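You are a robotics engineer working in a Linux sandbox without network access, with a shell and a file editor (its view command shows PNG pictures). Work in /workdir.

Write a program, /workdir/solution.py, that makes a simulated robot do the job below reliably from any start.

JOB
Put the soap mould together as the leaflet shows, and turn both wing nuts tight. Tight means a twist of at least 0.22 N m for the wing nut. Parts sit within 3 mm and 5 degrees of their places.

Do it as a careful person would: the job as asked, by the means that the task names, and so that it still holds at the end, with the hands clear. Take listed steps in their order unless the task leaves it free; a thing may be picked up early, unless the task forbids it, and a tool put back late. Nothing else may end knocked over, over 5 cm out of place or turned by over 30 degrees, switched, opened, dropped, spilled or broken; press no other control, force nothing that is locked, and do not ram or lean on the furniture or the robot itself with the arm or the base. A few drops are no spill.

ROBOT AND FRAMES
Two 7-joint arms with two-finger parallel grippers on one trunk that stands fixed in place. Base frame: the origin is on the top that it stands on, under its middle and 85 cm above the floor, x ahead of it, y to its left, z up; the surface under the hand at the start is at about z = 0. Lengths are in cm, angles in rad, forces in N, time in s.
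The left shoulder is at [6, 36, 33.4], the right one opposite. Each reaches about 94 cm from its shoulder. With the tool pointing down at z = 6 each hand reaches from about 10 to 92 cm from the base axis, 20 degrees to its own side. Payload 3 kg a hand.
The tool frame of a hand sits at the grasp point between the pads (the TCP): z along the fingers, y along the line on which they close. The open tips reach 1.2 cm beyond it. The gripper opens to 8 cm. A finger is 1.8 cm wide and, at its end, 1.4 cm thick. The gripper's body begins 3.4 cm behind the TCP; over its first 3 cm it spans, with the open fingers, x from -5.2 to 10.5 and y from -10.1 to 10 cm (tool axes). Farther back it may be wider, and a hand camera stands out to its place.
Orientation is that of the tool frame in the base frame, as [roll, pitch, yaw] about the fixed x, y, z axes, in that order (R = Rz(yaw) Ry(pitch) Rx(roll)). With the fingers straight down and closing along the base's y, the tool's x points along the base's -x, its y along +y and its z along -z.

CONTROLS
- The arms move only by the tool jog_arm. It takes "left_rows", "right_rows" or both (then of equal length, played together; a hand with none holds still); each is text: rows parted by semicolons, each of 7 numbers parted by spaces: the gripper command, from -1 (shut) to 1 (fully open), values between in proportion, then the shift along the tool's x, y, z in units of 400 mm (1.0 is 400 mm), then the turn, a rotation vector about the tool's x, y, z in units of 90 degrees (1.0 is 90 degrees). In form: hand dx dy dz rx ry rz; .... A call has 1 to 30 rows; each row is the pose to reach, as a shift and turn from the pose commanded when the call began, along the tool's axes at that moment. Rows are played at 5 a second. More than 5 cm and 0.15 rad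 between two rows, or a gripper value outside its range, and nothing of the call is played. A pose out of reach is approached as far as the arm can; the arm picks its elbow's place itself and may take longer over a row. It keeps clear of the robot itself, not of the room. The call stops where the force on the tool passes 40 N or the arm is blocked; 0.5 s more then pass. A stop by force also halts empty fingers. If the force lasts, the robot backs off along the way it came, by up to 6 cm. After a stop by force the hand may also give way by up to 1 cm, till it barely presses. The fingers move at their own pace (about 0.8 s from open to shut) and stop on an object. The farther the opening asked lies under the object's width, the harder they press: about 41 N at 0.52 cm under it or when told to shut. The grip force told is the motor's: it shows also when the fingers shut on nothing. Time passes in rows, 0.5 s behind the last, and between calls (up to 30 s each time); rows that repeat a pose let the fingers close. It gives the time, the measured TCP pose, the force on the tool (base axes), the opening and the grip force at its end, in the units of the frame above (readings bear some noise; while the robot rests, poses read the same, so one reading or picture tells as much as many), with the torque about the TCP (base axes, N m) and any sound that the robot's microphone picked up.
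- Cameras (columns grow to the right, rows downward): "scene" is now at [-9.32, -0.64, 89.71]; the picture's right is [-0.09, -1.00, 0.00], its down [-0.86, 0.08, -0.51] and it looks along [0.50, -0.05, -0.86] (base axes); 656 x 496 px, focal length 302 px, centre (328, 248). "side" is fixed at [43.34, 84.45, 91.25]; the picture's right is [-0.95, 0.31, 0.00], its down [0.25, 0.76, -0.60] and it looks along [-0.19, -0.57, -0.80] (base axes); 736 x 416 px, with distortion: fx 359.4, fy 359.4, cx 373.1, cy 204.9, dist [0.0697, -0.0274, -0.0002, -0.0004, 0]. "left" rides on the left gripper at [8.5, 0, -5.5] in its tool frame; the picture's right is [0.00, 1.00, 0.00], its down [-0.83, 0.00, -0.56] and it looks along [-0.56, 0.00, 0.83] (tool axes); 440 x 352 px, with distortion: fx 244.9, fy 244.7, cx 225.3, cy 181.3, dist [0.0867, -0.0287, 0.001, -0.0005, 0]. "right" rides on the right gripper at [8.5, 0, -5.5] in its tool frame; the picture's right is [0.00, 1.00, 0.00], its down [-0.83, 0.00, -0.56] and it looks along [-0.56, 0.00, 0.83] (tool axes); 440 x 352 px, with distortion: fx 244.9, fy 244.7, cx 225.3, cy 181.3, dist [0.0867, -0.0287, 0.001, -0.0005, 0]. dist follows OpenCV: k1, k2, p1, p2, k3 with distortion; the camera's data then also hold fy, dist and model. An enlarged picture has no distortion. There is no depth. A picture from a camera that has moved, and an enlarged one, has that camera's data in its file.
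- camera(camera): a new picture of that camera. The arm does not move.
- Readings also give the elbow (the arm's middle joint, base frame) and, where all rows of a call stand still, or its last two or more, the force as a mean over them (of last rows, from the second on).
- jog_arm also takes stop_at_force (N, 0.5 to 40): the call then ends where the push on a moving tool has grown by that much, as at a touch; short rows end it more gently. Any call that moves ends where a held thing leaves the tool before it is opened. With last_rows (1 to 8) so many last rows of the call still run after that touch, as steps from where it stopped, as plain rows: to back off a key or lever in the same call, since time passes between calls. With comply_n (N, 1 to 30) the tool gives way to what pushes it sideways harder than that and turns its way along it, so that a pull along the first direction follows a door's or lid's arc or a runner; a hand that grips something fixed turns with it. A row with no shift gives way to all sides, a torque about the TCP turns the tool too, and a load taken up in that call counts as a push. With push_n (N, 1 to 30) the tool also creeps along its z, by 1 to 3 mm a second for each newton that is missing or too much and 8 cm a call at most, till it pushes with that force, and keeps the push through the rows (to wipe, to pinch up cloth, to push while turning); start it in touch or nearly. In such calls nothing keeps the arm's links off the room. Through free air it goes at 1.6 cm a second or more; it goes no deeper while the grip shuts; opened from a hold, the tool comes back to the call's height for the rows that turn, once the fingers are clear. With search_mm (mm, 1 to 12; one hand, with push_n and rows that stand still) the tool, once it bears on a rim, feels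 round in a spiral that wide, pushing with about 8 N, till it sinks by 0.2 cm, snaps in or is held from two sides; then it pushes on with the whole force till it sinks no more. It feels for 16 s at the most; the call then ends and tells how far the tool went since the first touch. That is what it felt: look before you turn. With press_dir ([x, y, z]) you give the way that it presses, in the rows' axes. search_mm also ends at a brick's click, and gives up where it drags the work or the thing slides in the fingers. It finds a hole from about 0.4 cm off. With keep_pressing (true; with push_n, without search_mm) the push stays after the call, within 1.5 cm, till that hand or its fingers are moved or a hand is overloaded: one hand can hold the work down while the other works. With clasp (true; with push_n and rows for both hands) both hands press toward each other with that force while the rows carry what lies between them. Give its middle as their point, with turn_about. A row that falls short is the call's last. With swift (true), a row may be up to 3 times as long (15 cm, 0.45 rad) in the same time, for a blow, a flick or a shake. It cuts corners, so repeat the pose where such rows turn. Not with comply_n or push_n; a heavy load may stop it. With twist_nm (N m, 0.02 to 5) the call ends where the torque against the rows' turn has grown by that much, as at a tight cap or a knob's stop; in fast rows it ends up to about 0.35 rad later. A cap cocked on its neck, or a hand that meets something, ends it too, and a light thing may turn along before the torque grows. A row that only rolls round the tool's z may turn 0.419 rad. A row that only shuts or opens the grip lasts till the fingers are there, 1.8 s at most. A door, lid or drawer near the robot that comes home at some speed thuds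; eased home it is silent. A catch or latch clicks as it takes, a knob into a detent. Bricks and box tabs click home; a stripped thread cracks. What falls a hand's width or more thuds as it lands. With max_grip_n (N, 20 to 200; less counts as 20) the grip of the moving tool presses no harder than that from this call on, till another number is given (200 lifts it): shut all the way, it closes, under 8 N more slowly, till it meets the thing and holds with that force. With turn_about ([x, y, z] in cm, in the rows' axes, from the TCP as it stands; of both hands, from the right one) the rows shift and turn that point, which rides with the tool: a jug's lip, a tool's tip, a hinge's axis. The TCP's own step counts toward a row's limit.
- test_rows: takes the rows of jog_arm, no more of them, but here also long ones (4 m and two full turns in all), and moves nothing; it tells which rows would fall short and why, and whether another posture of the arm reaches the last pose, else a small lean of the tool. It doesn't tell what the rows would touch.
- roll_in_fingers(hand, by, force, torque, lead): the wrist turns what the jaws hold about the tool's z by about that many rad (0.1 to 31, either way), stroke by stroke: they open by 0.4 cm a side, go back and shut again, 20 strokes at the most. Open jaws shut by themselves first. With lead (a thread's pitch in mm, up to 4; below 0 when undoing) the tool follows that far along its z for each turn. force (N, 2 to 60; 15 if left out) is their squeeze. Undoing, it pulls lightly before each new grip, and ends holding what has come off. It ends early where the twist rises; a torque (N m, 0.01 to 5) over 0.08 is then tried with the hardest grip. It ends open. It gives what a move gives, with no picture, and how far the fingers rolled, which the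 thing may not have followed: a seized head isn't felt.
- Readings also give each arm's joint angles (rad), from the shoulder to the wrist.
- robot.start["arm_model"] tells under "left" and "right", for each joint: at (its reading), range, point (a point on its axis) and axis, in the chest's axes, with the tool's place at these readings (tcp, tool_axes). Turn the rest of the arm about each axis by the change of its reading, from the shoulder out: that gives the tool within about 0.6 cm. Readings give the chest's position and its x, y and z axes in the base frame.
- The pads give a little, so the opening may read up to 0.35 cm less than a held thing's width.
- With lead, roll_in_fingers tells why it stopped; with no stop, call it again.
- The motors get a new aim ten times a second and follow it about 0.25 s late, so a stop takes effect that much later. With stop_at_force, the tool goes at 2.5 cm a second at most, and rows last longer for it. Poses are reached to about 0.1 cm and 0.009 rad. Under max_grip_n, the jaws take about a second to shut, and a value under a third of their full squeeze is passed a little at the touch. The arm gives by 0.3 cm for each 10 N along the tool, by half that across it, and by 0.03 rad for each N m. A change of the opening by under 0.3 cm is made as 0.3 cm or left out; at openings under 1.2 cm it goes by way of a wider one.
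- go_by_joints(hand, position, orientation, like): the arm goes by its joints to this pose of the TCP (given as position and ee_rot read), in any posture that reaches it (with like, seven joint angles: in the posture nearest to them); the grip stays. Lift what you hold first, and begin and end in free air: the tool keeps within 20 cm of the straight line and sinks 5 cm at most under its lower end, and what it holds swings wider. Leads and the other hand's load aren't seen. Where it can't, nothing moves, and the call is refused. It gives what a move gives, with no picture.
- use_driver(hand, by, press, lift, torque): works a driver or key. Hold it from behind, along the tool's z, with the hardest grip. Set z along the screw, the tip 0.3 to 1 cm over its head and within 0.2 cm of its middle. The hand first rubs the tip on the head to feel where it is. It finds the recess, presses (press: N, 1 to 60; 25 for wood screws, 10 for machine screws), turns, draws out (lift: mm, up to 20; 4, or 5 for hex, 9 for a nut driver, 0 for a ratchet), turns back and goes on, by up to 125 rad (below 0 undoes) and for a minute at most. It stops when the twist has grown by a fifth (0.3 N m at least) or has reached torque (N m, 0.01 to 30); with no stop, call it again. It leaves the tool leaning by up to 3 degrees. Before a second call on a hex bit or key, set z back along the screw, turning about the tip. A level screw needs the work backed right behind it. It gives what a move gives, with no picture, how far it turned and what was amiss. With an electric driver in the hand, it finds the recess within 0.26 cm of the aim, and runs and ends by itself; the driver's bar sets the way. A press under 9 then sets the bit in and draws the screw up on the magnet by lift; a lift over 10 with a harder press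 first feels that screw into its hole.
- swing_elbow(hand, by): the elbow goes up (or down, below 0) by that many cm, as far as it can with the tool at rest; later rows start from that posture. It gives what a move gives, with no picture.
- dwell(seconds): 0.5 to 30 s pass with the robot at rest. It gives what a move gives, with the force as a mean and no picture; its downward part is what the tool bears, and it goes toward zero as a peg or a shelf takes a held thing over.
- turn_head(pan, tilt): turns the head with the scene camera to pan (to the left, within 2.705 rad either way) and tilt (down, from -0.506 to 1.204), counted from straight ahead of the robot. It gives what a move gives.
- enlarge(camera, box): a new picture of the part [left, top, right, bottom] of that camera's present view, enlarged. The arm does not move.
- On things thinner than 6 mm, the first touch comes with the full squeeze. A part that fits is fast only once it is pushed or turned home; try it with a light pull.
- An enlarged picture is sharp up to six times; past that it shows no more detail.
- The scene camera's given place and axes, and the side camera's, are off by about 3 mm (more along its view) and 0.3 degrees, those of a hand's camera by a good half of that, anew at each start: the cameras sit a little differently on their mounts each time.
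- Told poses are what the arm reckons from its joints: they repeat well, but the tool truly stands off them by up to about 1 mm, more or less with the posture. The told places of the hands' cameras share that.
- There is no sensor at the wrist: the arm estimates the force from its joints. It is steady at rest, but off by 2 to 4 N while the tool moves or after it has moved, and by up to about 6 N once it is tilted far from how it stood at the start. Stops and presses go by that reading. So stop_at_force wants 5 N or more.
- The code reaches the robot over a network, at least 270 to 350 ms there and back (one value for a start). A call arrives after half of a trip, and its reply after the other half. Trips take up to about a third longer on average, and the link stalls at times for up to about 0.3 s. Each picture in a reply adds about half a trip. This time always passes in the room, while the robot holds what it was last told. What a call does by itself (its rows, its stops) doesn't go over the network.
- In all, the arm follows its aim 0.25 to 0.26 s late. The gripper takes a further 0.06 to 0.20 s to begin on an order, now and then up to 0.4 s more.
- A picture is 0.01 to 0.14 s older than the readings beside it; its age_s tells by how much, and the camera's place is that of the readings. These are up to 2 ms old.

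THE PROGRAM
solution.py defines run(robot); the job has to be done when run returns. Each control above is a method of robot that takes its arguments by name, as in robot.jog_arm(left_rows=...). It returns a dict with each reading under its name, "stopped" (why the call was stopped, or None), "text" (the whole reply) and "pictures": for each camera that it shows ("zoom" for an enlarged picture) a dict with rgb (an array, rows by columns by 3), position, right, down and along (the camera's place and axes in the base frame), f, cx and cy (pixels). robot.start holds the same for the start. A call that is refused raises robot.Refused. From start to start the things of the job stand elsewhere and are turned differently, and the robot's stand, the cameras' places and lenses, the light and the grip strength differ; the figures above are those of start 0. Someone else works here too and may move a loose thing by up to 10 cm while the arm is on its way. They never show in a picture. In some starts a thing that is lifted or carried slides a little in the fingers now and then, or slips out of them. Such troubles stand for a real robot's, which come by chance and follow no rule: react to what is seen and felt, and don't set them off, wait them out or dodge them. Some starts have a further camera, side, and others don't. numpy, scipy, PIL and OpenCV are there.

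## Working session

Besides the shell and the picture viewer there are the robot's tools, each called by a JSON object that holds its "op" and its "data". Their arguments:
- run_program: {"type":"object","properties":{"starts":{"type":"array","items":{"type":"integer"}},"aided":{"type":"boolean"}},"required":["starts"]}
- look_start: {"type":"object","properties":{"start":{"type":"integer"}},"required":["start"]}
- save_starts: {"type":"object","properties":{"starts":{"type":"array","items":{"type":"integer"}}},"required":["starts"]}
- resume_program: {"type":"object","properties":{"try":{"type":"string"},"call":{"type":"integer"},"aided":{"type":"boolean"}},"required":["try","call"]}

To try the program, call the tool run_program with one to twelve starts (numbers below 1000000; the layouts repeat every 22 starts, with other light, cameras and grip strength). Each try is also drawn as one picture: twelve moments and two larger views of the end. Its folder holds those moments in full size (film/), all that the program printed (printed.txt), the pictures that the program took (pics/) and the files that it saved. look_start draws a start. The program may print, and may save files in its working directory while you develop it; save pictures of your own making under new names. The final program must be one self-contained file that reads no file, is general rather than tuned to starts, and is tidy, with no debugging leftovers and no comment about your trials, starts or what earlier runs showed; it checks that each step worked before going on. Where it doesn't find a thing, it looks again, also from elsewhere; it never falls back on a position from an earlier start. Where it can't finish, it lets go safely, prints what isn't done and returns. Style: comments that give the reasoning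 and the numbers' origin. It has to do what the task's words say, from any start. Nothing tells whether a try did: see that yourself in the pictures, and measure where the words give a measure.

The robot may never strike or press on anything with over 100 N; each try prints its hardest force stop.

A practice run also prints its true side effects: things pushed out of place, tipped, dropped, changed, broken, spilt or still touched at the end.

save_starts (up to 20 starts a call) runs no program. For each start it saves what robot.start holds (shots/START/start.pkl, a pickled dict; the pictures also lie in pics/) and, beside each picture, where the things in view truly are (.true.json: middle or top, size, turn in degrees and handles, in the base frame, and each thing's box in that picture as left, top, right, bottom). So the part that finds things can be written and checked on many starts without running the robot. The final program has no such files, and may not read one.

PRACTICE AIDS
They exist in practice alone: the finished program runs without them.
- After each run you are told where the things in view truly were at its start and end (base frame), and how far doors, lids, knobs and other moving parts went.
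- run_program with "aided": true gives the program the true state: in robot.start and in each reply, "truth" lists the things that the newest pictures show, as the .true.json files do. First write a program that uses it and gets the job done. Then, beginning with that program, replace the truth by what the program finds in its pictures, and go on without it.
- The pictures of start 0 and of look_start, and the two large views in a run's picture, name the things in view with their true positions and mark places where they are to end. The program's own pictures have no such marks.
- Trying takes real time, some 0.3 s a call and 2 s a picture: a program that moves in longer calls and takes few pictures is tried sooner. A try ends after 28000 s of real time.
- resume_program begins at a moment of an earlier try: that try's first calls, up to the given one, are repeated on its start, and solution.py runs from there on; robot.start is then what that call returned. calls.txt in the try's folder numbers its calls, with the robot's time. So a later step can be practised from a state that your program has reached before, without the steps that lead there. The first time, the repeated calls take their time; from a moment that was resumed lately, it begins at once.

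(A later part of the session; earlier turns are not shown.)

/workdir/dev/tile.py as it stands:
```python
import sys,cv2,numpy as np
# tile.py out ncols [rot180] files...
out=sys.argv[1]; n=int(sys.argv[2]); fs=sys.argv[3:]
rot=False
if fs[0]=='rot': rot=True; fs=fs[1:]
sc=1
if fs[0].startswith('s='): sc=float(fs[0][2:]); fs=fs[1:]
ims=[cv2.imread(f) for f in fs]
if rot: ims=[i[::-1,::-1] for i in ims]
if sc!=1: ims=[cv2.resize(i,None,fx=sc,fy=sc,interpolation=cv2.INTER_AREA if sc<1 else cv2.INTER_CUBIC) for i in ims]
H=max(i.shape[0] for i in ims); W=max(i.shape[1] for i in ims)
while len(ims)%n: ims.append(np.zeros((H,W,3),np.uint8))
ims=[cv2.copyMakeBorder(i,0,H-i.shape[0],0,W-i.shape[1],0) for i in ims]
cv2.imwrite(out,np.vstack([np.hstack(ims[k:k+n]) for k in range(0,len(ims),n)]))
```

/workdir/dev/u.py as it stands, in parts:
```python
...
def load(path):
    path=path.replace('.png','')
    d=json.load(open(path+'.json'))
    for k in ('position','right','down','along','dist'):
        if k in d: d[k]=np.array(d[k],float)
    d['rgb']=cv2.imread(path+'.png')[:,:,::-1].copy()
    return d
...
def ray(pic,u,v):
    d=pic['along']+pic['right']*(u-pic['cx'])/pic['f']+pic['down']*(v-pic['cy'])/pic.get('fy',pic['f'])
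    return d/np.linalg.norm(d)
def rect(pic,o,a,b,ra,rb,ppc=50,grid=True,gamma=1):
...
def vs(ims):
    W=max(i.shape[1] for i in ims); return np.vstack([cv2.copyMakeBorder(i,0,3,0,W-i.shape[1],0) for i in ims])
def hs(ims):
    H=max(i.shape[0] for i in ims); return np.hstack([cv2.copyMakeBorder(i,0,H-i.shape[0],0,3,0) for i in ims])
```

View /tmp/a.png

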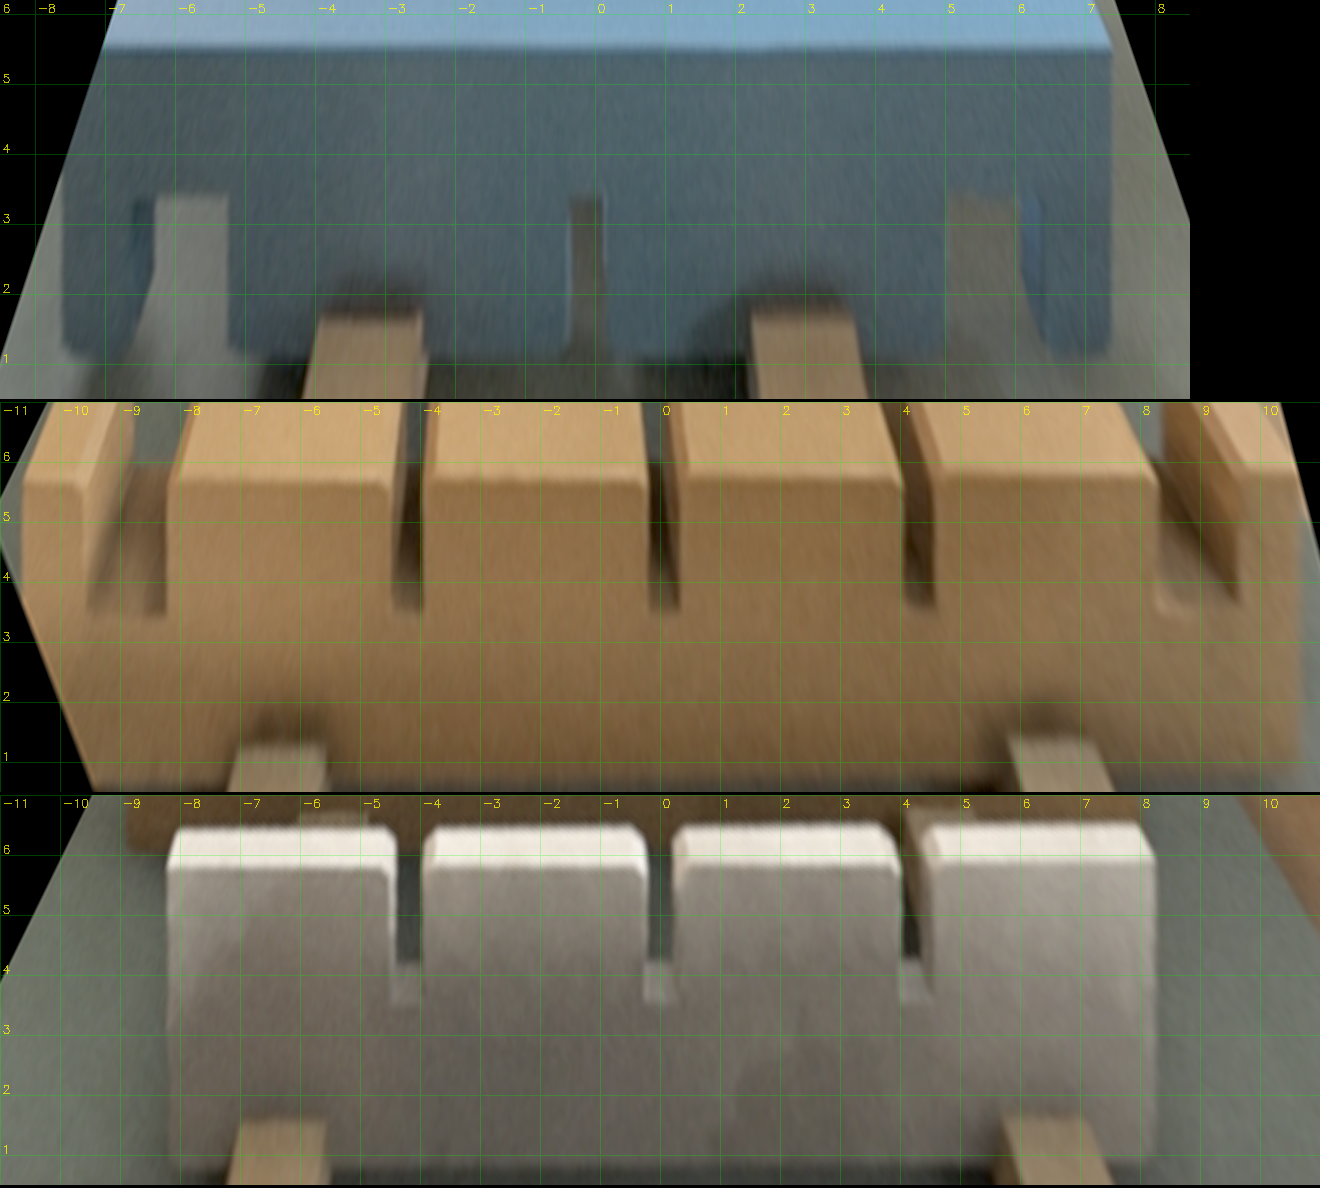

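```bash
cd /workdir; cat > /tmp/m.py <<'E'
import sys; sys.path.insert(0,'dev')
from u import *
P='runs/005_start0/pics/'
def tri(obs):
    A=np.zeros((3,3));b=np.zeros(3)
    for n,u,v in obs:
        p=load(P+n); d=ray(p,u,v); M=np.eye(3)-np.outer(d,d); A+=M;b+=M@p['position']
    return np.linalg.solve(A,b)
# corner of near groove at -y end, top
print('groove corner',tri([('011_zoom',0,0)]) if 0 else '')
print('stud foot',tri([('009_zoom',226,232),('028_zoom',133,80)]))
print('groove corner',tri([('013_zoom',182,193),('028_zoom',0,0)]) if 0 else '')
for z in (2.7,):
    a=rect(load(P+'007_zoom'),[30.3,3,z],[0,1,0],[-1,0,0],(-15,15),(-9,9),45)
    b=rect(load(P+'022_right'),[30.3,3,z],[0,1,0],[-1,0,0],(-15,15),(-9,9),45)
cv2.imwrite('/tmp/a.png',vs([a]))
n=load(P+'018_zoom')
R=lambda t: (np.array([np.cos(t),np.sin(t),0]),np.array([-np.sin(t),np.cos(t),0]))
a,b=R(np.radians(-103))
i1=rect(n,[17,-14.3,1.9],a,b,(-2.6,2.6),(-1.6,1.6),130)
a,b=R(np.radians(129))
i2=rect(load(P+'017_zoom'),[15.4,-6,1.9],a,b,(-2.6,2.6),(-1.6,1.6),130)
i3=rect(load(P+'019_zoom'),[18.1,5.1,6.3],[0,1,0],[-1,0,0],(-3.2,3.2),(-2,2),100,gamma=.7)
i4=rect(load(P+'038_zoom'),[18.1+1.3,13.1,0],[0,1,0],[0,0,1],(-3.2,3.2),(0,7),70,gamma=.6)
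cv2.imwrite('/tmp/b.png',vs([hs([i1,i2]),hs([i3,i4])]))
E
python3 /tmp/m.py
```

```text
groove corner 
stud foot [31.79478636 -8.32014562  2.7004885 ]
groove corner 
```

View /tmp/a.png

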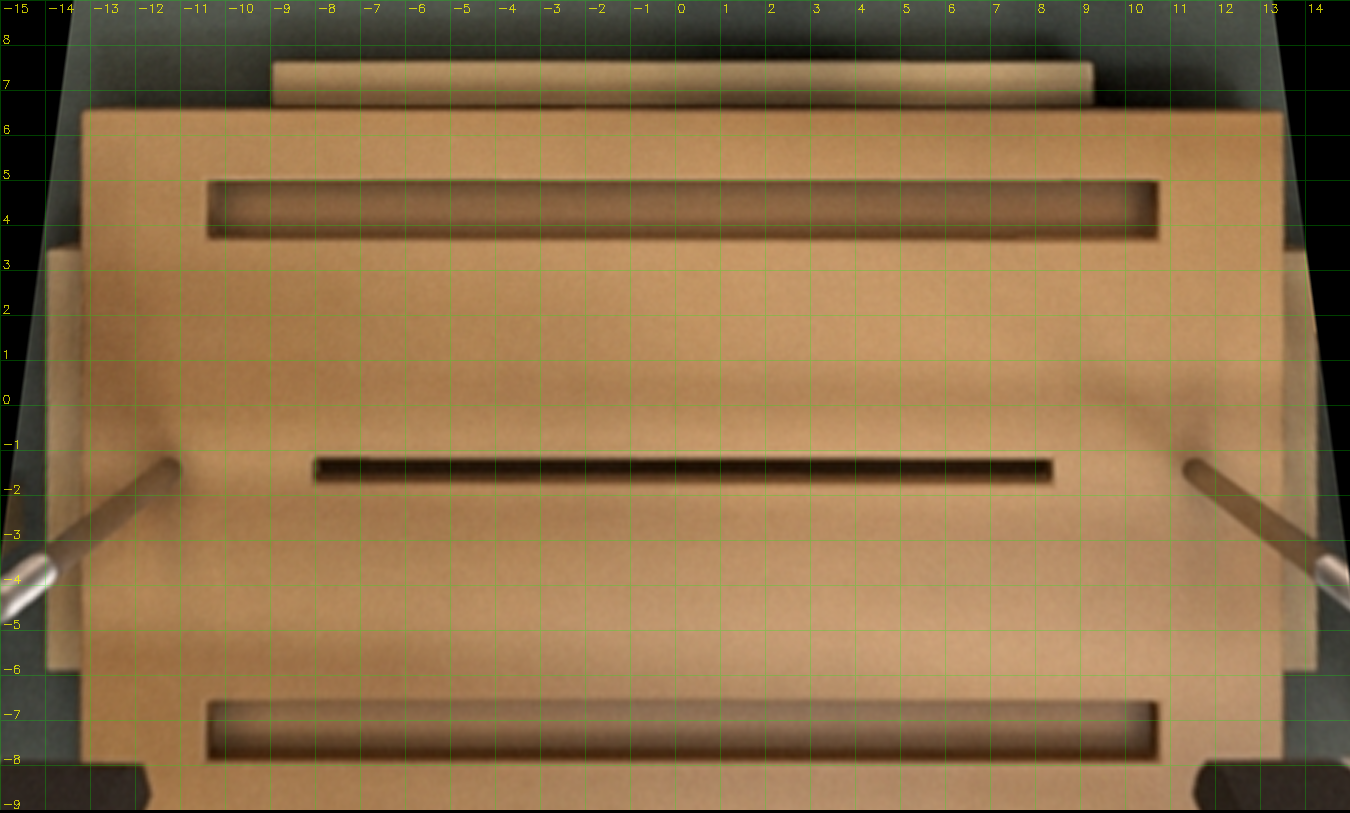

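View /tmp/b.png

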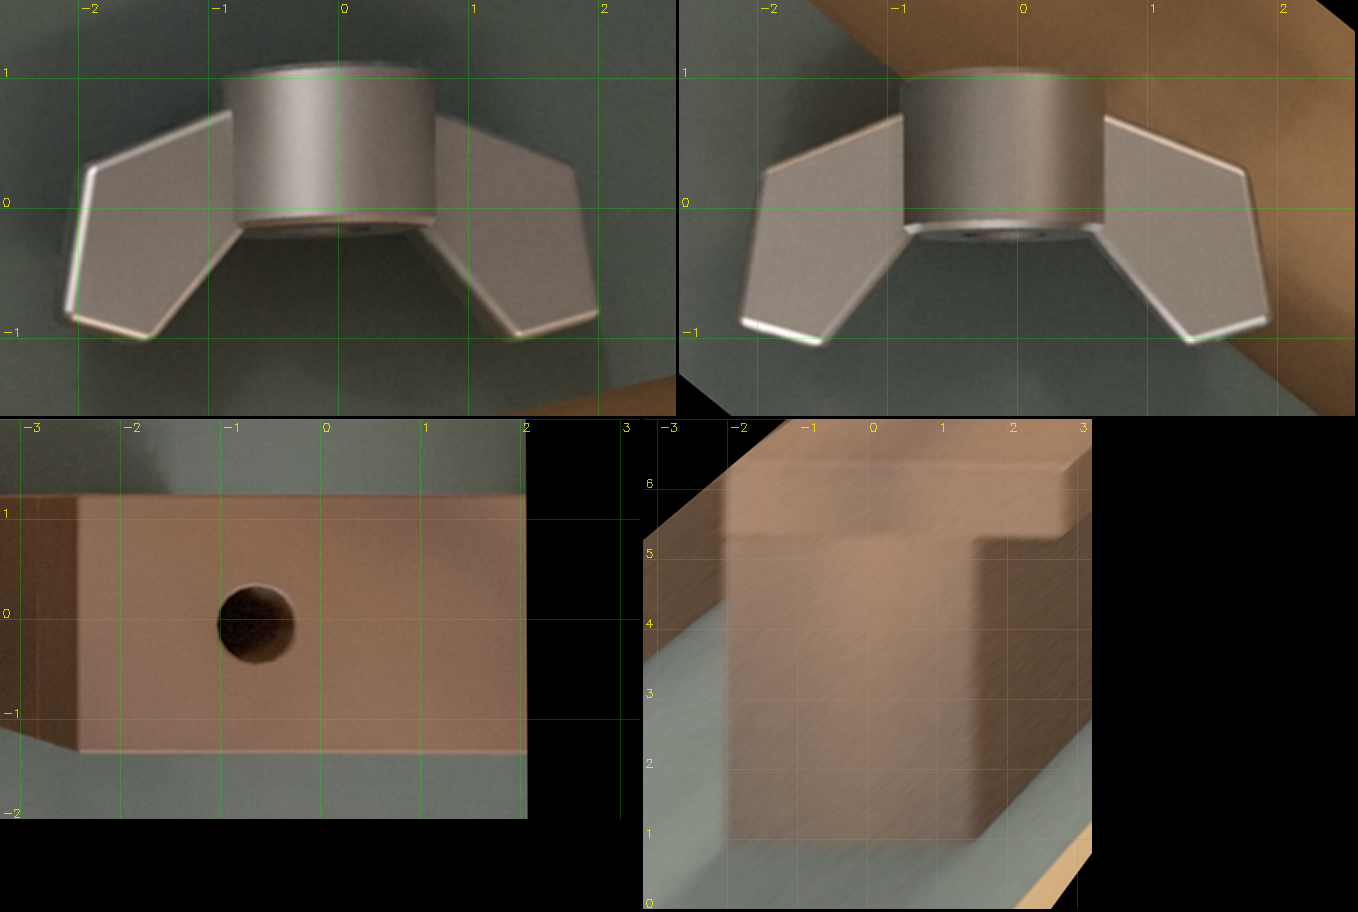

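```bash
cd /workdir
cat > /tmp/m.py <<'E'
import sys; sys.path.insert(0,'dev')
from u import *
P='runs/005_start0/pics/'
def tri(obs):
    A=np.zeros((3,3));b=np.zeros(3)
    for n,u,v in obs:
        p=load(P+n); d=ray(p,u,v); M=np.eye(3)-np.outer(d,d); A+=M;b+=M@p['position']
    return np.linalg.solve(A,b)
i1=rect(load(P+'045_zoom'),[30,-12+.9,22],[1,0,0],[0,0,1],(-5,5),(-2,5),50,gamma=.5)
i2=rect(load(P+'044_zoom'),[30,-12+.9,22],[1,0,0],[0,0,1],(-14,14),(-2,19),22)
i3=rect(load(P+'049_zoom'),[30,-12,22],[-1,0,0],[0,0,1],(-8,13),(-2,19),25)
i4=rect(load(P+'022_right'),[31.75,-8.3,0],[1,0,0],[0,0,1],(-2,2),(2,12),40)
i5=rect(load(P+'008_zoom'),[31.75,14.6,0],[.8,-.6,0],[0,0,1],(-2,2),(2,12),40)
im=cv2.imread('runs/004_start0/pics/014_zoom.png')[:220,:280]
im=(255*(im/255.)**.6).astype(np.uint8)
im2=cv2.imread(P+'051_right.png')[240:330,60:150]
im2=cv2.resize((255*(im2/255.)**.6).astype(np.uint8),None,fx=4,fy=4,interpolation=cv2.INTER_CUBIC)
cv2.imwrite('/tmp/a.png',vs([hs([i1,i2,i4]),hs([i3,i5,cv2.resize(cv2.imread('runs/004_start0/pics/014_zoom.png')[130:,150:],None,fx=2,fy=2)])]))
E
python3 /tmp/m.py
```

```text
(no output)
```

View /tmp/a.png

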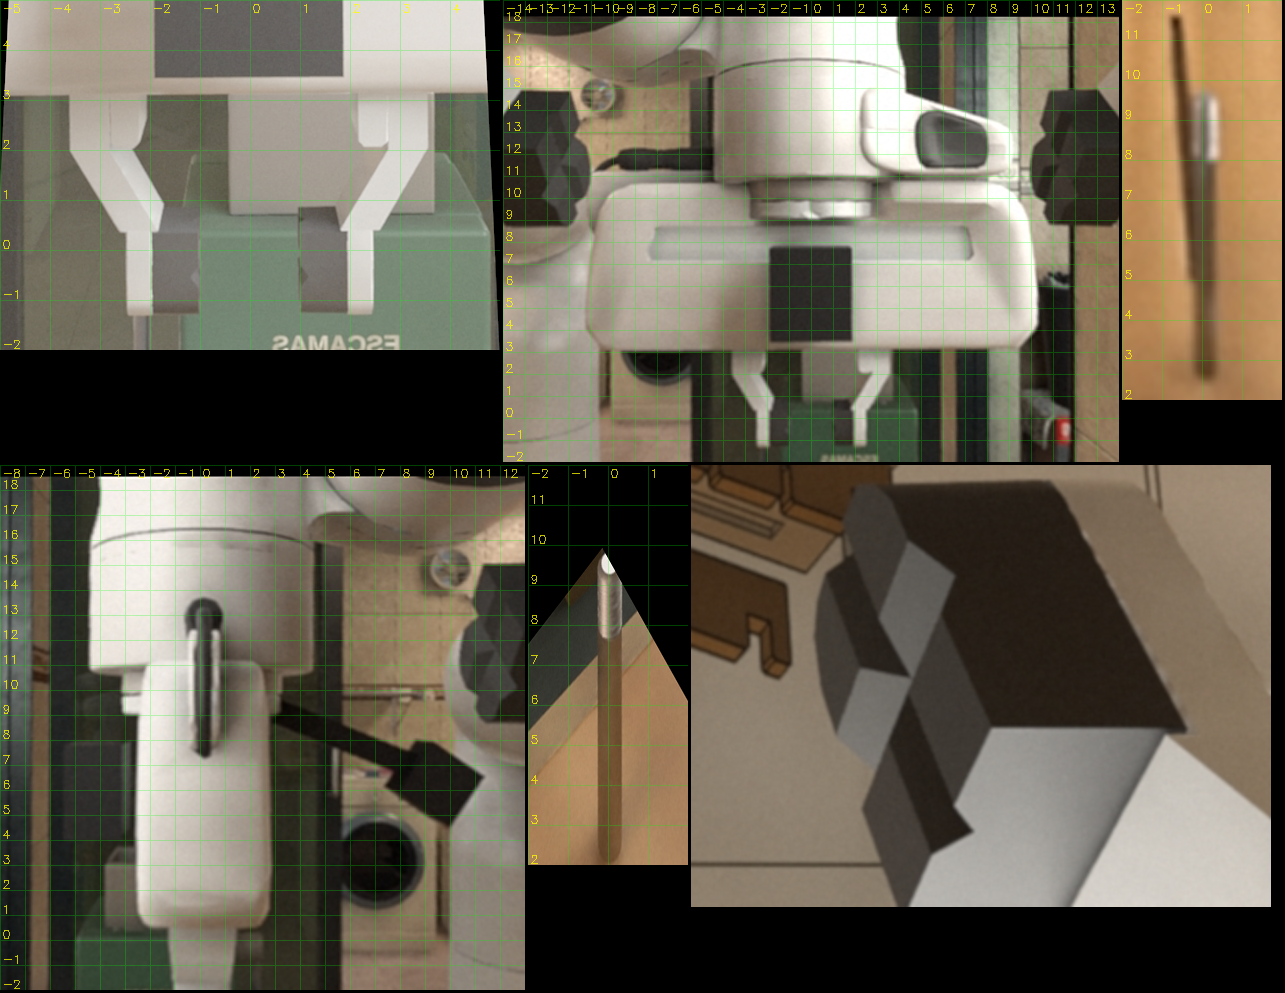

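```bash
cd /workdir
cat > dev/x1.py <<'E'
import numpy as np, cv2, pickle
from scipy.spatial.transform import Rotation as Rot
np.set_printoptions(suppress=True,precision=3,linewidth=150)
def Rdown(yaw): return Rot.from_euler('z',np.radians(yaw)).as_matrix()@np.diag([-1.,1,-1])
def tilt(R,deg): return R@Rot.from_euler('y',np.radians(deg)).as_matrix()
class B:
    def __init__(s,robot):
        s.robot=robot; s.r=robot.start; s.g={'left':1,'right':1}
    def pose(s,h):
        return np.array(s.r[h+'_position']),Rot.from_euler('xyz',s.r[h+'_ee_rot']).as_matrix()
    def rows(s,h,rows,**kw):
        s.r=s.robot.jog_arm(**{h+'_rows':'; '.join(' '.join('%.5f'%x for x in r) for r in rows)},**kw)
    def rep(s,h,tag):
        r=s.r
        print(tag,'t',r['t'],r[h+'_position'],r[h+'_ee_rot'],'F',r[h+'_wrist_force'],'T',r[h+'_torque'],'w',r[h+'_gripper_width'],r[h+'_gripper_force'],r['stopped'])
    def move(s,h,p,R=None,step=3.0,quiet=False,**kw):
        p0,R0=s.pose(h)
        if R is None: R=R0
        d=R0.T@(np.array(p)-p0); w=Rot.from_matrix(R0.T@R).as_rotvec()
        n=int(max(1,np.ceil(np.linalg.norm(d)/step),np.ceil(np.linalg.norm(w)/0.13)))
        rows=[[s.g[h],*(d*k/n/40),*(w*k/n/(np.pi/2))] for k in range(1,n+1)]
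        rows.append(rows[-1])
        s.rows(h,rows,**kw)
        p1,R1=s.pose(h)
        if not quiet: print('move',h,np.round(p,2),'err',np.round(p1-p,2),np.round(Rot.from_matrix(R1@R.T).as_rotvec(),3),s.r['stopped'],'F',s.r[h+'_wrist_force'],'q',s.r[h+'_joint angles'])
        return s.r
    def grip(s,h,w,**kw):
        s.g[h]=w/4-1
        s.rows(h,[[s.g[h],0,0,0,0,0,0]]*2,**kw); s.rep(h,'grip')
    def truth(s,name):
        for t in s.r.get('truth',[]) if isinstance(s.r.get('truth',[]),list) else s.r['truth']['things']:
            if name in t['name']: print('   ',t['name'],t['centre'],t['yaw'],t['tilt'])
E
cat dev/x1.py - > solution.py <<'E'
def run(robot):
    b=B(robot)
    b.move('left',[45,35,42],Rdown(0))
    b.move('left',[30,62,42],Rdown(0))
    h='right'
    b.move(h,[35,-10,30],Rdown(0))
    R=Rdown(90)
    b.move(h,[23.1,12.5,15],R)
    b.move(h,[23.1,12.5,15],R)
    b.move(h,[23.1,12.5,15],R)
    b.grip(h,4.5)
    b.move(h,[23.1,12.5,5.6],R,step=1.5)
    b.grip(h,0)
    b.move(h,[23.1,12.5,16],R)
    b.move(h,[36.77,-8.33,15],R)
    b.move(h,[36.77,-8.33,15],R)
    b.r=robot.camera(camera=h); b.truth('clamp')
    b.move(h,[36.77,-8.33,7.0],R,step=.5,stop_at_force=8); print(b.r['text'])
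    b.grip(h,4.5)
    b.move(h,[36.77,-8.33,15],R)
    b.r=robot.camera(camera=h); b.truth('clamp')
    R=Rdown(0)
    b.move(h,[23.1,-3,15],R)
    b.grip(h,5.5)
    b.move(h,[23.1,-3,2.8],R,step=1.5)
    b.r=robot.camera(camera=h); b.truth('wing')
    b.grip(h,0)
    b.move(h,[23.1,-3,13],R)
    b.r=robot.camera(camera=h); b.truth('wing')
    robot.enlarge(camera=h,box=[150,200,300,320])
    b.move(h,[36.77,-8.33,12.5],R)
    b.move(h,[36.77,-8.33,12.5],R)
    b.r=robot.camera(camera=h); b.truth('wing')
    robot.enlarge(camera=h,box=[150,180,300,300])
    b.move(h,[36.77,-8.33,10.5],R,step=.2,stop_at_force=6); print(b.r['text'])
    b.r=robot.camera(camera=h); b.truth('wing')
    robot.enlarge(camera=h,box=[150,180,300,300])
    for k in range(2):
        b.rows(h,[[-1,0,0,0,0,0,0.1*i] for i in range(1,9)],push_n=5,twist_nm=0.3); print(b.r['text'])
        b.r=robot.camera(camera=h); b.truth('wing')
    robot.enlarge(camera=h,box=[150,180,300,300])
E
```

```text
(no output)
```

{"op": "run_program", "data": {"starts": [18], "aided": true}}

```text
start 18: the program crashed; ended at 28 s after 13 calls; force stops 0; side effects: mould clamp0 is still touched; picture: runs/006_start18/film.png
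truly, at the start (base frame, cm): mould side middle [33.3, 28.8, 3.7], turned 0.0 degrees; mould side middle [33.3, 21.0, 3.7], turned 0.0 degrees; long divider middle [33.3, 24.9, 3.7], turned 0.0 degrees; mould end middle [35.3, -13.7, 3.4], turned 0.0 degrees; mould end middle [17.2, -19.5, 0.6], turned -87.0 degrees; cross divider middle [35.3, -19.9, 3.4], turned 0.0 degrees; cross divider middle [35.3, -22.6, 3.4], turned 0.0 degrees; cross divider middle [35.3, -25.3, 3.4], turned 0.0 degrees; clamp block middle [23.1, 13.2, 3.6], turned -90.0 degrees; clamp block middle [24.8, -19.1, 3.6], turned -101.0 degrees; wing nut middle [23.1, -3.0, 2.0], turned -90.0 degrees; wing nut middle [23.1, -10.2, 2.0], turned -90.0 degrees; sprayer pump handle middle [63.0, 7.0, 24.1], slid to 0.0 (shut 0.0, open 9.0); stain spray trigger middle [50.3, 20.3, 18.3], turned to -0.0 degrees (shut 0.0, open 18.0); shutter crank middle [70.1, -23.0, 38.4], turned to 0.0 degrees (shut 0.0, open 360.0); sprayer trigger button middle [63.0, 1.2, 21.0], slid to -0.0 (shut 0.0, open 0.4)
truly, at the end (base frame, cm): mould side middle [33.3, 28.8, 3.7], turned 0.0 degrees; mould side middle [33.3, 21.0, 3.7], turned 0.0 degrees; long divider middle [33.3, 24.9, 3.7], turned 0.0 degrees; mould end middle [35.3, -13.7, 3.4], turned 0.0 degrees; mould end middle [17.2, -19.5, 0.6], turned -87.0 degrees; cross divider middle [35.3, -19.9, 3.4], turned 0.0 degrees; cross divider middle [35.3, -22.6, 3.4], turned 0.0 degrees; cross divider middle [35.3, -25.3, 3.4], turned 0.0 degrees; clamp block middle [36.8, -7.7, 13.0], turned -90.0 degrees; clamp block middle [24.8, -19.1, 3.6], turned -101.0 degrees; wing nut middle [23.1, -3.0, 2.0], turned -90.0 degrees; wing nut middle [23.1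, -10.2, 2.0], turned -90.0 degrees; mould base middle [36.7, 3.2, 5.3], turned -90.0 degrees; soap mould board middle [33.3, 2.0, 1.2], turned -90.0 degrees; rechargeable battery middle [49.8, -11.0, 2.5], turned -90.0 degrees; rechargeable battery middle [51.0, -8.0, 2.5], turned -90.0 degrees
truly, parts that move: sprayer pump handle slides from 0 (shut) to 90 (open) mm: 0 at the start, 0 to 0 on the way, 0 at the end; stain spray trigger turns from 0 (shut) to 18 (open) degrees: -0 at the start, -0 to -0 on the way, -0 at the end; shutter crank turns from 0 (shut) to 360 (open) degrees: 0 at the start, 0 to 0 on the way, 0 at the end; sprayer trigger button slides from 0 (shut) to 4 (open) mm: -0 at the start, -0 to -0 on the way, -0 at the end; grater drum turns from 0 (shut) to 360 (open) degrees: 0 at the start, 0 to 0 on the way, 0 at the end
5 35 42] err [ 0.01 -0.01 -0.03] [0.001 0.    0.001] None F [0.4, 0.1, 0.4] q [0.082, -0.536, -0.047, 2.372, -0.024, 1.306, 0.049]
move left [30 62 42] err [-0.01  0.07 -0.01] [0.001 0.    0.001] None F [-0.9, -1.0, -0.5] q [-0.185, -0.757, -0.49, 2.442, -0.333, 1.405, -0.497]
move right [ 35 -10  30] err [-0.07 -0.02 -0.01] [ 0.001 -0.    -0.001] None F [-0.3, 0.4, 0.3] q [0.293, -0.492, 0.424, 2.613, 0.234, 0.997, 0.545]
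move right [23.1 12.5 15. ] err [ 0.   -0.05 -0.03] [0.002 0.004 0.002] None F [0.1, 0.9, 1.4] q [0.588, 0.243, 0.628, 2.346, -0.243, 0.613, -0.171]
move right [23.1 12.5 15. ] err [ 0.   -0.06 -0.01] [ 0.001 -0.006 -0.   ] None F [0.5, 0.9, 1.3] q [0.593, 0.241, 0.625, 2.347, -0.255, 0.611, -0.157]
move right [23.1 12.5 15. ] err [ 0.02  0.06 -0.03] [-0.007  0.006 -0.   ] None F [0.0, 1.1, 0.7] q [0.59, 0.248, 0.627, 2.337, -0.244, 0.625, -0.168]
grip t 16.9 [23.11, 12.55, 15.01] [3.136, -0.007, -1.571] F [-0.2, 1.0, 0.8] T [-0.23, 0.14, 0.01] w 4.5 0.1 None
move right [23.1 12.5  5.6] err [-0.02  0.    0.01] [ 0.005 -0.006 -0.   ] None F [0.5, 1.1, -0.5] q [0.731, 0.48, 0.443, 2.313, -0.503, 0.431, 0.019]
grip t 21.0 [23.09, 12.5, 5.62] [-3.136, 0.005, -1.571] F [0.4, 1.1, -0.3] T [-0.05, -0.14, 0.33] w 2.6 43.0 None
move right [23.1 12.5 16. ] err [0.01 0.02 0.  ] [-0.003  0.004 -0.   ] None F [0.4, 2.1, -0.5] q [0.574, 0.22, 0.648, 2.339, -0.218, 0.641, -0.183]
move right [36.77 -8.33 15.  ] err [ 0.07  0.06 -0.01] [ 0.    -0.004  0.002] None F [0.2, 2.2, 0.4] q [0.267, -0.049, 0.473, 2.683, 0.04, 0.501, -0.867]
move right [36.77 -8.33 15.  ] err [ 0.   -0.03 -0.01] [0.002 0.006 0.002] None F [0.7, 1.5, 0.4] q [0.269, -0.049, 0.471, 2.681, 0.056, 0.51, -0.881]
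    clamp block [36.8, -7.7, 13.0] -90.0 1
    clamp block [24.8, -19.1, 3.6] -101.0 0
Traceback (most recent call last):
  File "solution.py", line 50, in run
    b.move(h,[36.77,-8.33,7.0],R,step=.5,stop_at_force=8); print(b.r['text'])
    ~~~~~~^^^^^^^^^^^^^^^^^^^^^^^^^^^^^^^^^^^^^^^^^^^^^^^
  File "solution.py", line 17, in move
    p0,R0=s.pose(h)
          ~~~~~~^^^
  File "solution.py", line 10, in pose
    return np.array(s.r[h+'_position']),Rot.from_euler('xyz',s.r[h+'_ee_rot']).as_matrix()
                    ~~~^^^^^^^^^^^^^^^
KeyError: 'right_position'
```

```bash
cd /workdir; python3 - <<'E'
s=open('dev/x1.py').read()
s=s.replace("s.g={'left':1,'right':1}","s.g={'left':1,'right':1}; s.cmd={h:s.pose(h) for h in s.g}")
s=s.replace("""        p0,R0=s.pose(h)
        if R""","""        p0,R0=s.cmd[h]
        if R""")
s=s.replace("""        p1,R1=s.pose(h)
""","""        p1,R1=s.pose(h)
        s.cmd[h]=(p1,R1) if s.r['stopped'] or np.linalg.norm(p1-p)>.5 else (np.array(p,float),R)
""")
s=s[:s.index("    def truth")]+'''    def truth(s,h,name):
        r=s.robot.camera(camera=h)
        for t in r.get('truth',[]):
            if name in t['name']: print('   ',t['name'],t['centre'],t['yaw'],t['tilt'],t.get('foot_top_z'))
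        return r
'''
open('dev/x1.py','w').write(s)
m=open('solution.py').read(); m=m[m.index('def run('):]
m=m.replace("b.r=robot.camera(camera=h); b.truth(","b.truth(h,").replace("print(b.r['text'])","print([l for l in b.r['text'].split('\\n') if not l.startswith(('left','chest'))])")
m=m.replace("    b.move('left',[45,35,42]","    print([t for t in robot.camera(camera='right')['truth'] if 'board' in t['name']])\n    b.move('left',[45,35,42]")
m=m.replace("b.truth(h,'clamp')","b.truth(h,'clamp'); print([t for t in robot.camera(camera=h)['truth'] if t['name'] in('mould base','soap mould board')])",1)
open('solution.py','w').write(s+m)
E
```

```text
(no output)
```

{"op": "run_program", "data": {"starts": [18], "aided": true}}

```text
start 18: the program ran to its end; ended at 65 s after 39 calls; force stops 0; side effects: mould nut0 is still touched; picture: runs/007_start18/film.png
truly, at the start (base frame, cm): mould side middle [33.3, 28.8, 3.7], turned 0.0 degrees; mould side middle [33.3, 21.0, 3.7], turned 0.0 degrees; long divider middle [33.3, 24.9, 3.7], turned 0.0 degrees; mould end middle [35.3, -13.7, 3.4], turned 0.0 degrees; mould end middle [17.2, -19.5, 0.6], turned -87.0 degrees; cross divider middle [35.3, -19.9, 3.4], turned 0.0 degrees; cross divider middle [35.3, -22.6, 3.4], turned 0.0 degrees; cross divider middle [35.3, -25.3, 3.4], turned 0.0 degrees; clamp block middle [23.1, 13.2, 3.6], turned -90.0 degrees; clamp block middle [24.8, -19.1, 3.6], turned -101.0 degrees; wing nut middle [23.1, -3.0, 2.0], turned -90.0 degrees; wing nut middle [23.1, -10.2, 2.0], turned -90.0 degrees; sprayer pump handle middle [63.0, 7.0, 24.1], slid to 0.0 (shut 0.0, open 9.0); stain spray trigger middle [50.3, 20.3, 18.3], turned to -0.0 degrees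 (shut 0.0, open 18.0); shutter crank middle [70.1, -23.0, 38.4], turned to 0.0 degrees (shut 0.0, open 360.0); sprayer trigger button middle [63.0, 1.2, 21.0], slid to -0.0 (shut 0.0, open 0.4)
truly, at the end (base frame, cm): mould side middle [33.3, 28.8, 3.7], turned 0.0 degrees; mould side middle [33.3, 21.0, 3.7], turned 0.0 degrees; long divider middle [33.3, 24.9, 3.7], turned 0.0 degrees; mould end middle [35.3, -13.7, 3.4], turned 0.0 degrees; mould end middle [17.2, -19.5, 0.6], turned -87.0 degrees; cross divider middle [35.3, -19.9, 3.4], turned 0.0 degrees; cross divider middle [35.3, -22.6, 3.4], turned 0.0 degrees; cross divider middle [35.3, -25.3, 3.4], turned 0.0 degrees; clamp block middle [36.8, -7.6, 5.4], turned -91.0 degrees; clamp block middle [24.8, -19.1, 3.6], turned -101.0 degrees; wing nut middle [36.8, -8.2, 9.8], turned -82.0 degrees; wing nut middle [23.1, -10.2, 2.0], turned -90.0 degrees; rechargeable battery middle [49.8, -11.0, 2.5], turned -90.0 degrees; mould base middle [36.8, 3.2, 5.3], turned -90.0 degrees; soap mould board middle [33.3, 2.0, 1.2], turned -90.0 degrees; rechargeable battery middle [51.0, -8.0, 2.5], turned -90.0 degrees
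truly, parts that move: sprayer pump handle slides from 0 (shut) to 90 (open) mm: 0 at the start, 0 to 0 on the way, 0 at the end; stain spray trigger turns from 0 (shut) to 18 (open) degrees: -0 at the start, -0 to -0 on the way, -0 at the end; shutter crank turns from 0 (shut) to 360 (open) degrees: 0 at the start, 0 to 0 on the way, 0 at the end; sprayer trigger button slides from 0 (shut) to 4 (open) mm: -0 at the start, -0 to -0 on the way, -0 at the end; grater drum turns from 0 (shut) to 360 (open) degrees: 0 at the start, 0 to 0 on the way, 0 at the end
] err [ 0.   -0.06  0.  ] [-0.004 -0.004 -0.002] None F [-0.6, 0.6, 0.1] q [-0.065, 0.042, 0.782, 2.686, -0.08, 0.428, 0.792]
move right [36.77 -8.33 12.5 ] err [-0.02 -0.04  0.  ] [-0.004 -0.004  0.   ] None F [-0.6, 0.6, 0.0] q [-0.063, 0.04, 0.782, 2.686, -0.079, 0.428, 0.792]
    wing nut [36.7, -8.4, 11.7] -90.0 0 [10.7, 12.8]
    wing nut [23.1, -10.2, 2.0] -90.0 0 [0.9, 3.0]
move right [36.77 -8.33 10.5 ] err [-0.01  0.05  0.83] [-0.004 -0.002  0.   ] stopped in row 8 (right hand): the force on the tool changed by as much as was asked; the commanded pose now lies on the row's line, as far along as the tool got F [-0.9, -0.2, 0.5] q [-0.052, 0.094, 0.754, 2.679, -0.176, 0.398, 0.864]
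['t: 57.8', 'right_position: [36.76, -8.28, 11.33]', 'right_ee_rot: [-3.138, 0.002, 3.142]', 'right_wrist_force: [-0.9, -0.2, 0.5]', 'right_torque: [-0.02, -0.15, 0.27]', 'right_gripper_width: 4.06', 'right_gripper_force: 42.6', 'right_joint angles: [-0.052, 0.094, 0.754, 2.679, -0.176, 0.398, 0.864]', 'right_elbow: [15.2, -30.8, 64.3]', "right joints allow a turn about the tool's z of: [1.222, -5.061]", "stopped in row 8 (right hand): the force on the tool changed by as much as was asked; the commanded pose now lies on the row's line, as far along as the tool got"]
    wing nut [36.7, -8.2, 10.6] -90.0 1 [9.5, 11.6]
    wing nut [23.1, -10.2, 2.0] -90.0 0 [0.9, 3.0]
['t: 61.4', 'right_position: [36.75, -8.31, 10.52]', 'right_ee_rot: [-3.14, 0.0, 1.881]', 'right_wrist_force: [-2.5, -0.8, 6.0]', 'right_torque: [-0.21, 0.13, 0.13]', 'right_gripper_width: 4.06', 'right_gripper_force: 42.9', 'right_joint angles: [0.225, 0.106, 0.482, 2.679, -0.134, 0.374, 2.087]', 'right_elbow: [15.51, -29.9, 63.99]', "right joints allow a turn about the tool's z of: [0.0, -6.283]"]
    wing nut [36.8, -8.3, 9.7] -162.0 0 [8.7, 10.8]
    wing nut [23.1, -10.2, 2.0] -90.0 0 [0.9, 3.0]
['t: 63.4', 'right_position: [37.07, -10.37, 9.64]', 'right_ee_rot: [-3.084, -0.012, 1.538]', 'right_wrist_force: [-9.1, -3.3, -0.2]', 'right_torque: [-0.03, -0.17, 0.24]', 'right_gripper_width: 0.47', 'right_gripper_force: 41.4', 'right_joint angles: [1.408, 0.138, -0.674, 2.683, 0.349, 0.407, 2.016]', 'right_elbow: [12.81, -26.19, 63.79]', "right joints allow a turn about the tool's z of: [0.0, -5.934]", 'stopped in row 3 (right hand): the held thing left the tool; the commanded pose is now the measured one']
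    wing nut [36.8, -8.2, 9.8] -81.0 0 [8.7, 10.8]
    wing nut [23.1, -10.2, 2.0] -90.0 0 [0.9, 3.0]
```

```bash
cd /workdir; cut -c1-420 runs/007_start18/printed.txt | head -40; ls runs/007_start18/pics/*.png | xargs -n1 basename | tr '\n' ' '; python3 dev/tile.py /tmp/a.png 4 $(ls runs/007_start18/pics/*.png | sed -n '6p;9,11p;13,15p;17,18p;19,21p')
```

```text
[]
move left [45 35 42] err [-0.01  0.01 -0.06] [0.001 0.    0.001] None F [0.8, -0.1, 0.7] q [0.082, -0.536, -0.047, 2.372, -0.024, 1.306, 0.049]
move left [30 62 42] err [0.02 0.04 0.01] [0.001 0.    0.001] None F [0.3, -0.8, -0.1] q [-0.185, -0.757, -0.49, 2.442, -0.333, 1.405, -0.497]
move right [ 35 -10  30] err [-0.06  0.    0.01] [ 0.001 -0.    -0.001] None F [-0.5, -0.1, -0.3] q [0.293, -0.492, 0.426, 2.611, 0.234, 0.997, 0.545]
move right [23.1 12.5 15. ] err [-0.06 -0.08 -0.04] [-0.004 -0.004 -0.   ] None F [-0.7, 1.4, -0.1] q [0.595, 0.241, 0.625, 2.346, -0.251, 0.616, -0.157]
move right [23.1 12.5 15. ] err [-0.04 -0.1  -0.02] [-0.004 -0.004 -0.002] None F [-0.7, 1.4, -0.2] q [0.593, 0.241, 0.625, 2.346, -0.251, 0.616, -0.157]
move right [23.1 12.5 15. ] err [-0.05 -0.1  -0.03] [-0.004 -0.004 -0.002] None F [-0.7, 1.4, -0.2] q [0.593, 0.241, 0.625, 2.346, -0.251, 0.616, -0.157]
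grip t 17.5 [23.05, 12.4, 14.97] [-3.138, -0.004, -1.573] F [-0.7, 1.4, -0.2] T [-0.26, -0.01, 0.14] w 4.5 0.1 None
move right [23.1 12.5  5.6] err [-0.11 -0.02  0.  ] [-0.004 -0.004 -0.002] None F [0.8, 1.4, 0.2] q [0.728, 0.482, 0.449, 2.309, -0.499, 0.442, 0.019]
grip t 21.8 [22.99, 12.48, 5.61] [-3.138, -0.002, -1.573] F [0.9, 1.4, 0.4] T [-0.03, 0.15, 0.2] w 2.6 43.2 None
move right [23.1 12.5 16. ] err [-0.06 -0.1  -0.05] [-0.004 -0.004 -0.002] None F [-0.4, 0.5, -0.4] q [0.578, 0.216, 0.646, 2.346, -0.225, 0.637, -0.175]
move right [36.77 -8.33 15.  ] err [ 0.   -0.09  0.  ] [ 0.     0.004 -0.   ] None F [1.4, 0.9, -0.5] q [0.269, -0.052, 0.471, 2.683, 0.051, 0.508, -0.876]
move right [36.77 -8.33 15.  ] err [-0.02 -0.06 -0.01] [ 0.     0.004 -0.   ] None F [1.3, 0.9, -0.4] q [0.269, -0.051, 0.471, 2.683, 0.052, 0.508, -0.876]
    clamp block [36.8, -7.7, 13.0] -90.0 0 [10.3, 15.7]
    clamp block [24.8, -19.1, 3.6] -101.0 0 [0.9, 6.3]
[{'name': 'mould base', 'centre': [36.7, 3.2, 5.3], 'size': [26.8, 16.0, 8.7], 'yaw': -90.0, 'tilt': 0, 'foot_top_z': [0.9, 9.6]}, {'name': 'soap mould board', 'centre': [33.3, 2.0, 1.2], 'size': [58.0, 26.5, 2.3], 'yaw': -90.0, 'tilt': 0, 'foot_top_z': [0.0, 2.3]}]
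move right [36.77 -8.33  7.  ] err [-0.08  0.01  0.39] [ 0.     0.004 -0.   ] stopped in row 17 (right hand): the force on the tool changed by as much as was asked; the commanded pose now lies on the row's line, as far along as the tool got F [-1.1, 1.5, 2.1] q [0.307, 0.213, 0.37, 2.665, -0.262, 0.291, -0.649]
['t: 33.3', 'right_position: [36.69, -8.32, 7.39]', 'right_ee_rot: [3.138, 0.0, -1.571]', 'right_wrist_force: [-1.1, 1.5, 2.1]', 'right_torque: [0.0, 0.1, 0.29]', 'right_gripper_width: 2.6', 'right_gripper_force: 42.9', 'right_joint angles: [0.307, 0.213, 0.37, 2.665, -0.262, 0.291, -0.649]', 'right_elbow: [18.62, -28.91, 62.69]', "right joints allow a turn about the tool's z of: [3.665, -3.665]", "stopped in row 17 
grip t 35.0 [36.7, -8.32, 7.39] [3.138, 0.0, -1.571] F [-0.5, 1.3, 0.8] T [-0.02, 0.11, 0.29] w 4.5 0.1 None
move right [36.77 -8.33 15.  ] err [ 0.02  0.05 -0.04] [ 0.     0.004 -0.   ] None F [-0.3, 0.7, 0.8] q [0.25, -0.047, 0.492, 2.679, 0.051, 0.508, -0.876]
    clamp block [36.7, -7.6, 5.4] -90.0 0 [2.7, 8.1]
    clamp block [24.8, -19.1, 3.6] -101.0 0 [0.9, 6.3]
move right [23.1 -3.  15. ] err [ 0.04 -0.07 -0.04] [ 0.004 -0.005  0.006] None F [0.9, 1.0, 0.7] q [0.335, -0.218, 0.829, 2.81, 0.335, 0.499, 0.852]
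grip t 42.3 [23.14, -3.06, 14.96] [3.138, 0.003, 3.14] F [1.0, 0.6, 0.6] T [-0.03, 0.23, 0.03] w 5.51 0.1 None
move right [23.1 -3.   2.8] err [ 0.03 -0.04 -0.06] [-0.001 -0.003 -0.002] None F [-0.6, 1.3, 0.5] q [0.541, 0.351, 0.36, 2.702, -0.859, 0.164, 1.735]
    wing nut [23.1, -3.0, 2.0] -90.0 0 [0.9, 3.0]
    wing nut [23.1, -10.2, 2.0] -90.0 0 [0.9, 3.0]
grip t 48.0 [23.13, -3.05, 2.75] [-3.141, 0.003, 3.14] F [-0.7, 1.3, 0.8] T [-0.22, -0.01, 0.23] w 4.06 42.7 None
move right [23.1 -3.  13. ] err [ 0.02 -0.02 -0.04] [-0.004 -0.004 -0.002] None F [0.1, 0.2, -0.1] q [0.18, -0.141, 0.976, 2.808, 0.276, 0.429, 0.901]
    wing nut [23.1, -3.0, 12.2] -90.0 0 [11.1, 13.3]
    wing nut [23.1, -10.2, 2.0] -90.0 0 [0.9, 3.0]
move right [36.77 -8.33 12.5 ] err [ 0.   -0.06  0.  ] [-0.004 -0.004 -0.002] None F [-0.6, 0.6, 0.1] q [-0.065, 0.042, 0.782, 2.686, -0.08, 0.428, 0.792]
move right [36.77 -8.33 12.5 ] err [-0.02 -0.04  0.  ] [-0.004 -0.004  0.   ] None F [-0.6, 0.6, 0.0] q [-0.063, 0.04, 0.782, 2.686, -0.079, 0.428, 0.792]
    wing nut [36.7, -8.4, 11.7] -90.0 0 [10.7, 12.8]
    wing nut [23.1, -10.2, 2.0] -90.0 0 [0.9, 3.0]
move right [36.77 -8.33 10.5 ] err [-0.01  0.05  0.83] [-0.004 -0.002  0.   ] stopped in row 8 (right hand): the force on the tool changed by as much as was asked; the commanded pose now lies on the row's line, as far along as the tool got F [-0.9, -0.2, 0.5] q [-0.052, 0.094, 0.754, 2.679, -0.176, 0.398, 0.864]
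['t: 57.8', 'right_position: [36.76, -8.28, 11.33]', 'right_ee_rot: [-3.138, 0.002, 3.142]', 'right_wrist_force: [-0.9, -0.2, 0.5]', 'right_torque: [-0.02, -0.15, 0.27]', 'right_gripper_width: 4.06', 'right_gripper_force: 42.6', 'right_joint angles: [-0.052, 0.094, 0.754, 2.679, -0.176, 0.398, 0.864]', 'right_elbow: [15.2, -30.8, 64.3]', "right joints allow a turn about the tool's z of: [1.222, -5.061]", "stopped in 
    wing nut [36.7, -8.2, 10.6] -90.0 1 [9.5, 11.6]
    wing nut [23.1, -10.2, 2.0] -90.0 0 [0.9, 3.0]
['t: 61.4', 'right_position: [36.75, -8.31, 10.52]', 'right_ee_rot: [-3.14, 0.0, 1.881]', 'right_wrist_force: [-2.5, -0.8, 6.0]', 'right_torque: [-0.21, 0.13, 0.13]', 'right_gripper_width: 4.06', 'right_gripper_force: 42.9', 'right_joint angles: [0.225, 0.106, 0.482, 2.679, -0.134, 0.374, 2.087]', 'right_elbow: [15.51, -29.9, 63.99]', "right joints allow a turn about the tool's z of: [0.0, -6.283]"]
000_left.png 000_right.png 000_scene.png 000_side.png 001_right.png 018_right.png 019_right.png 024_right.png 029_right.png 033_right.png 034_zoom.png 038_right.png 039_zoom.png 041_right.png 043_zoom.png 045_right.png 048_right.png 049_zoom.png 
```

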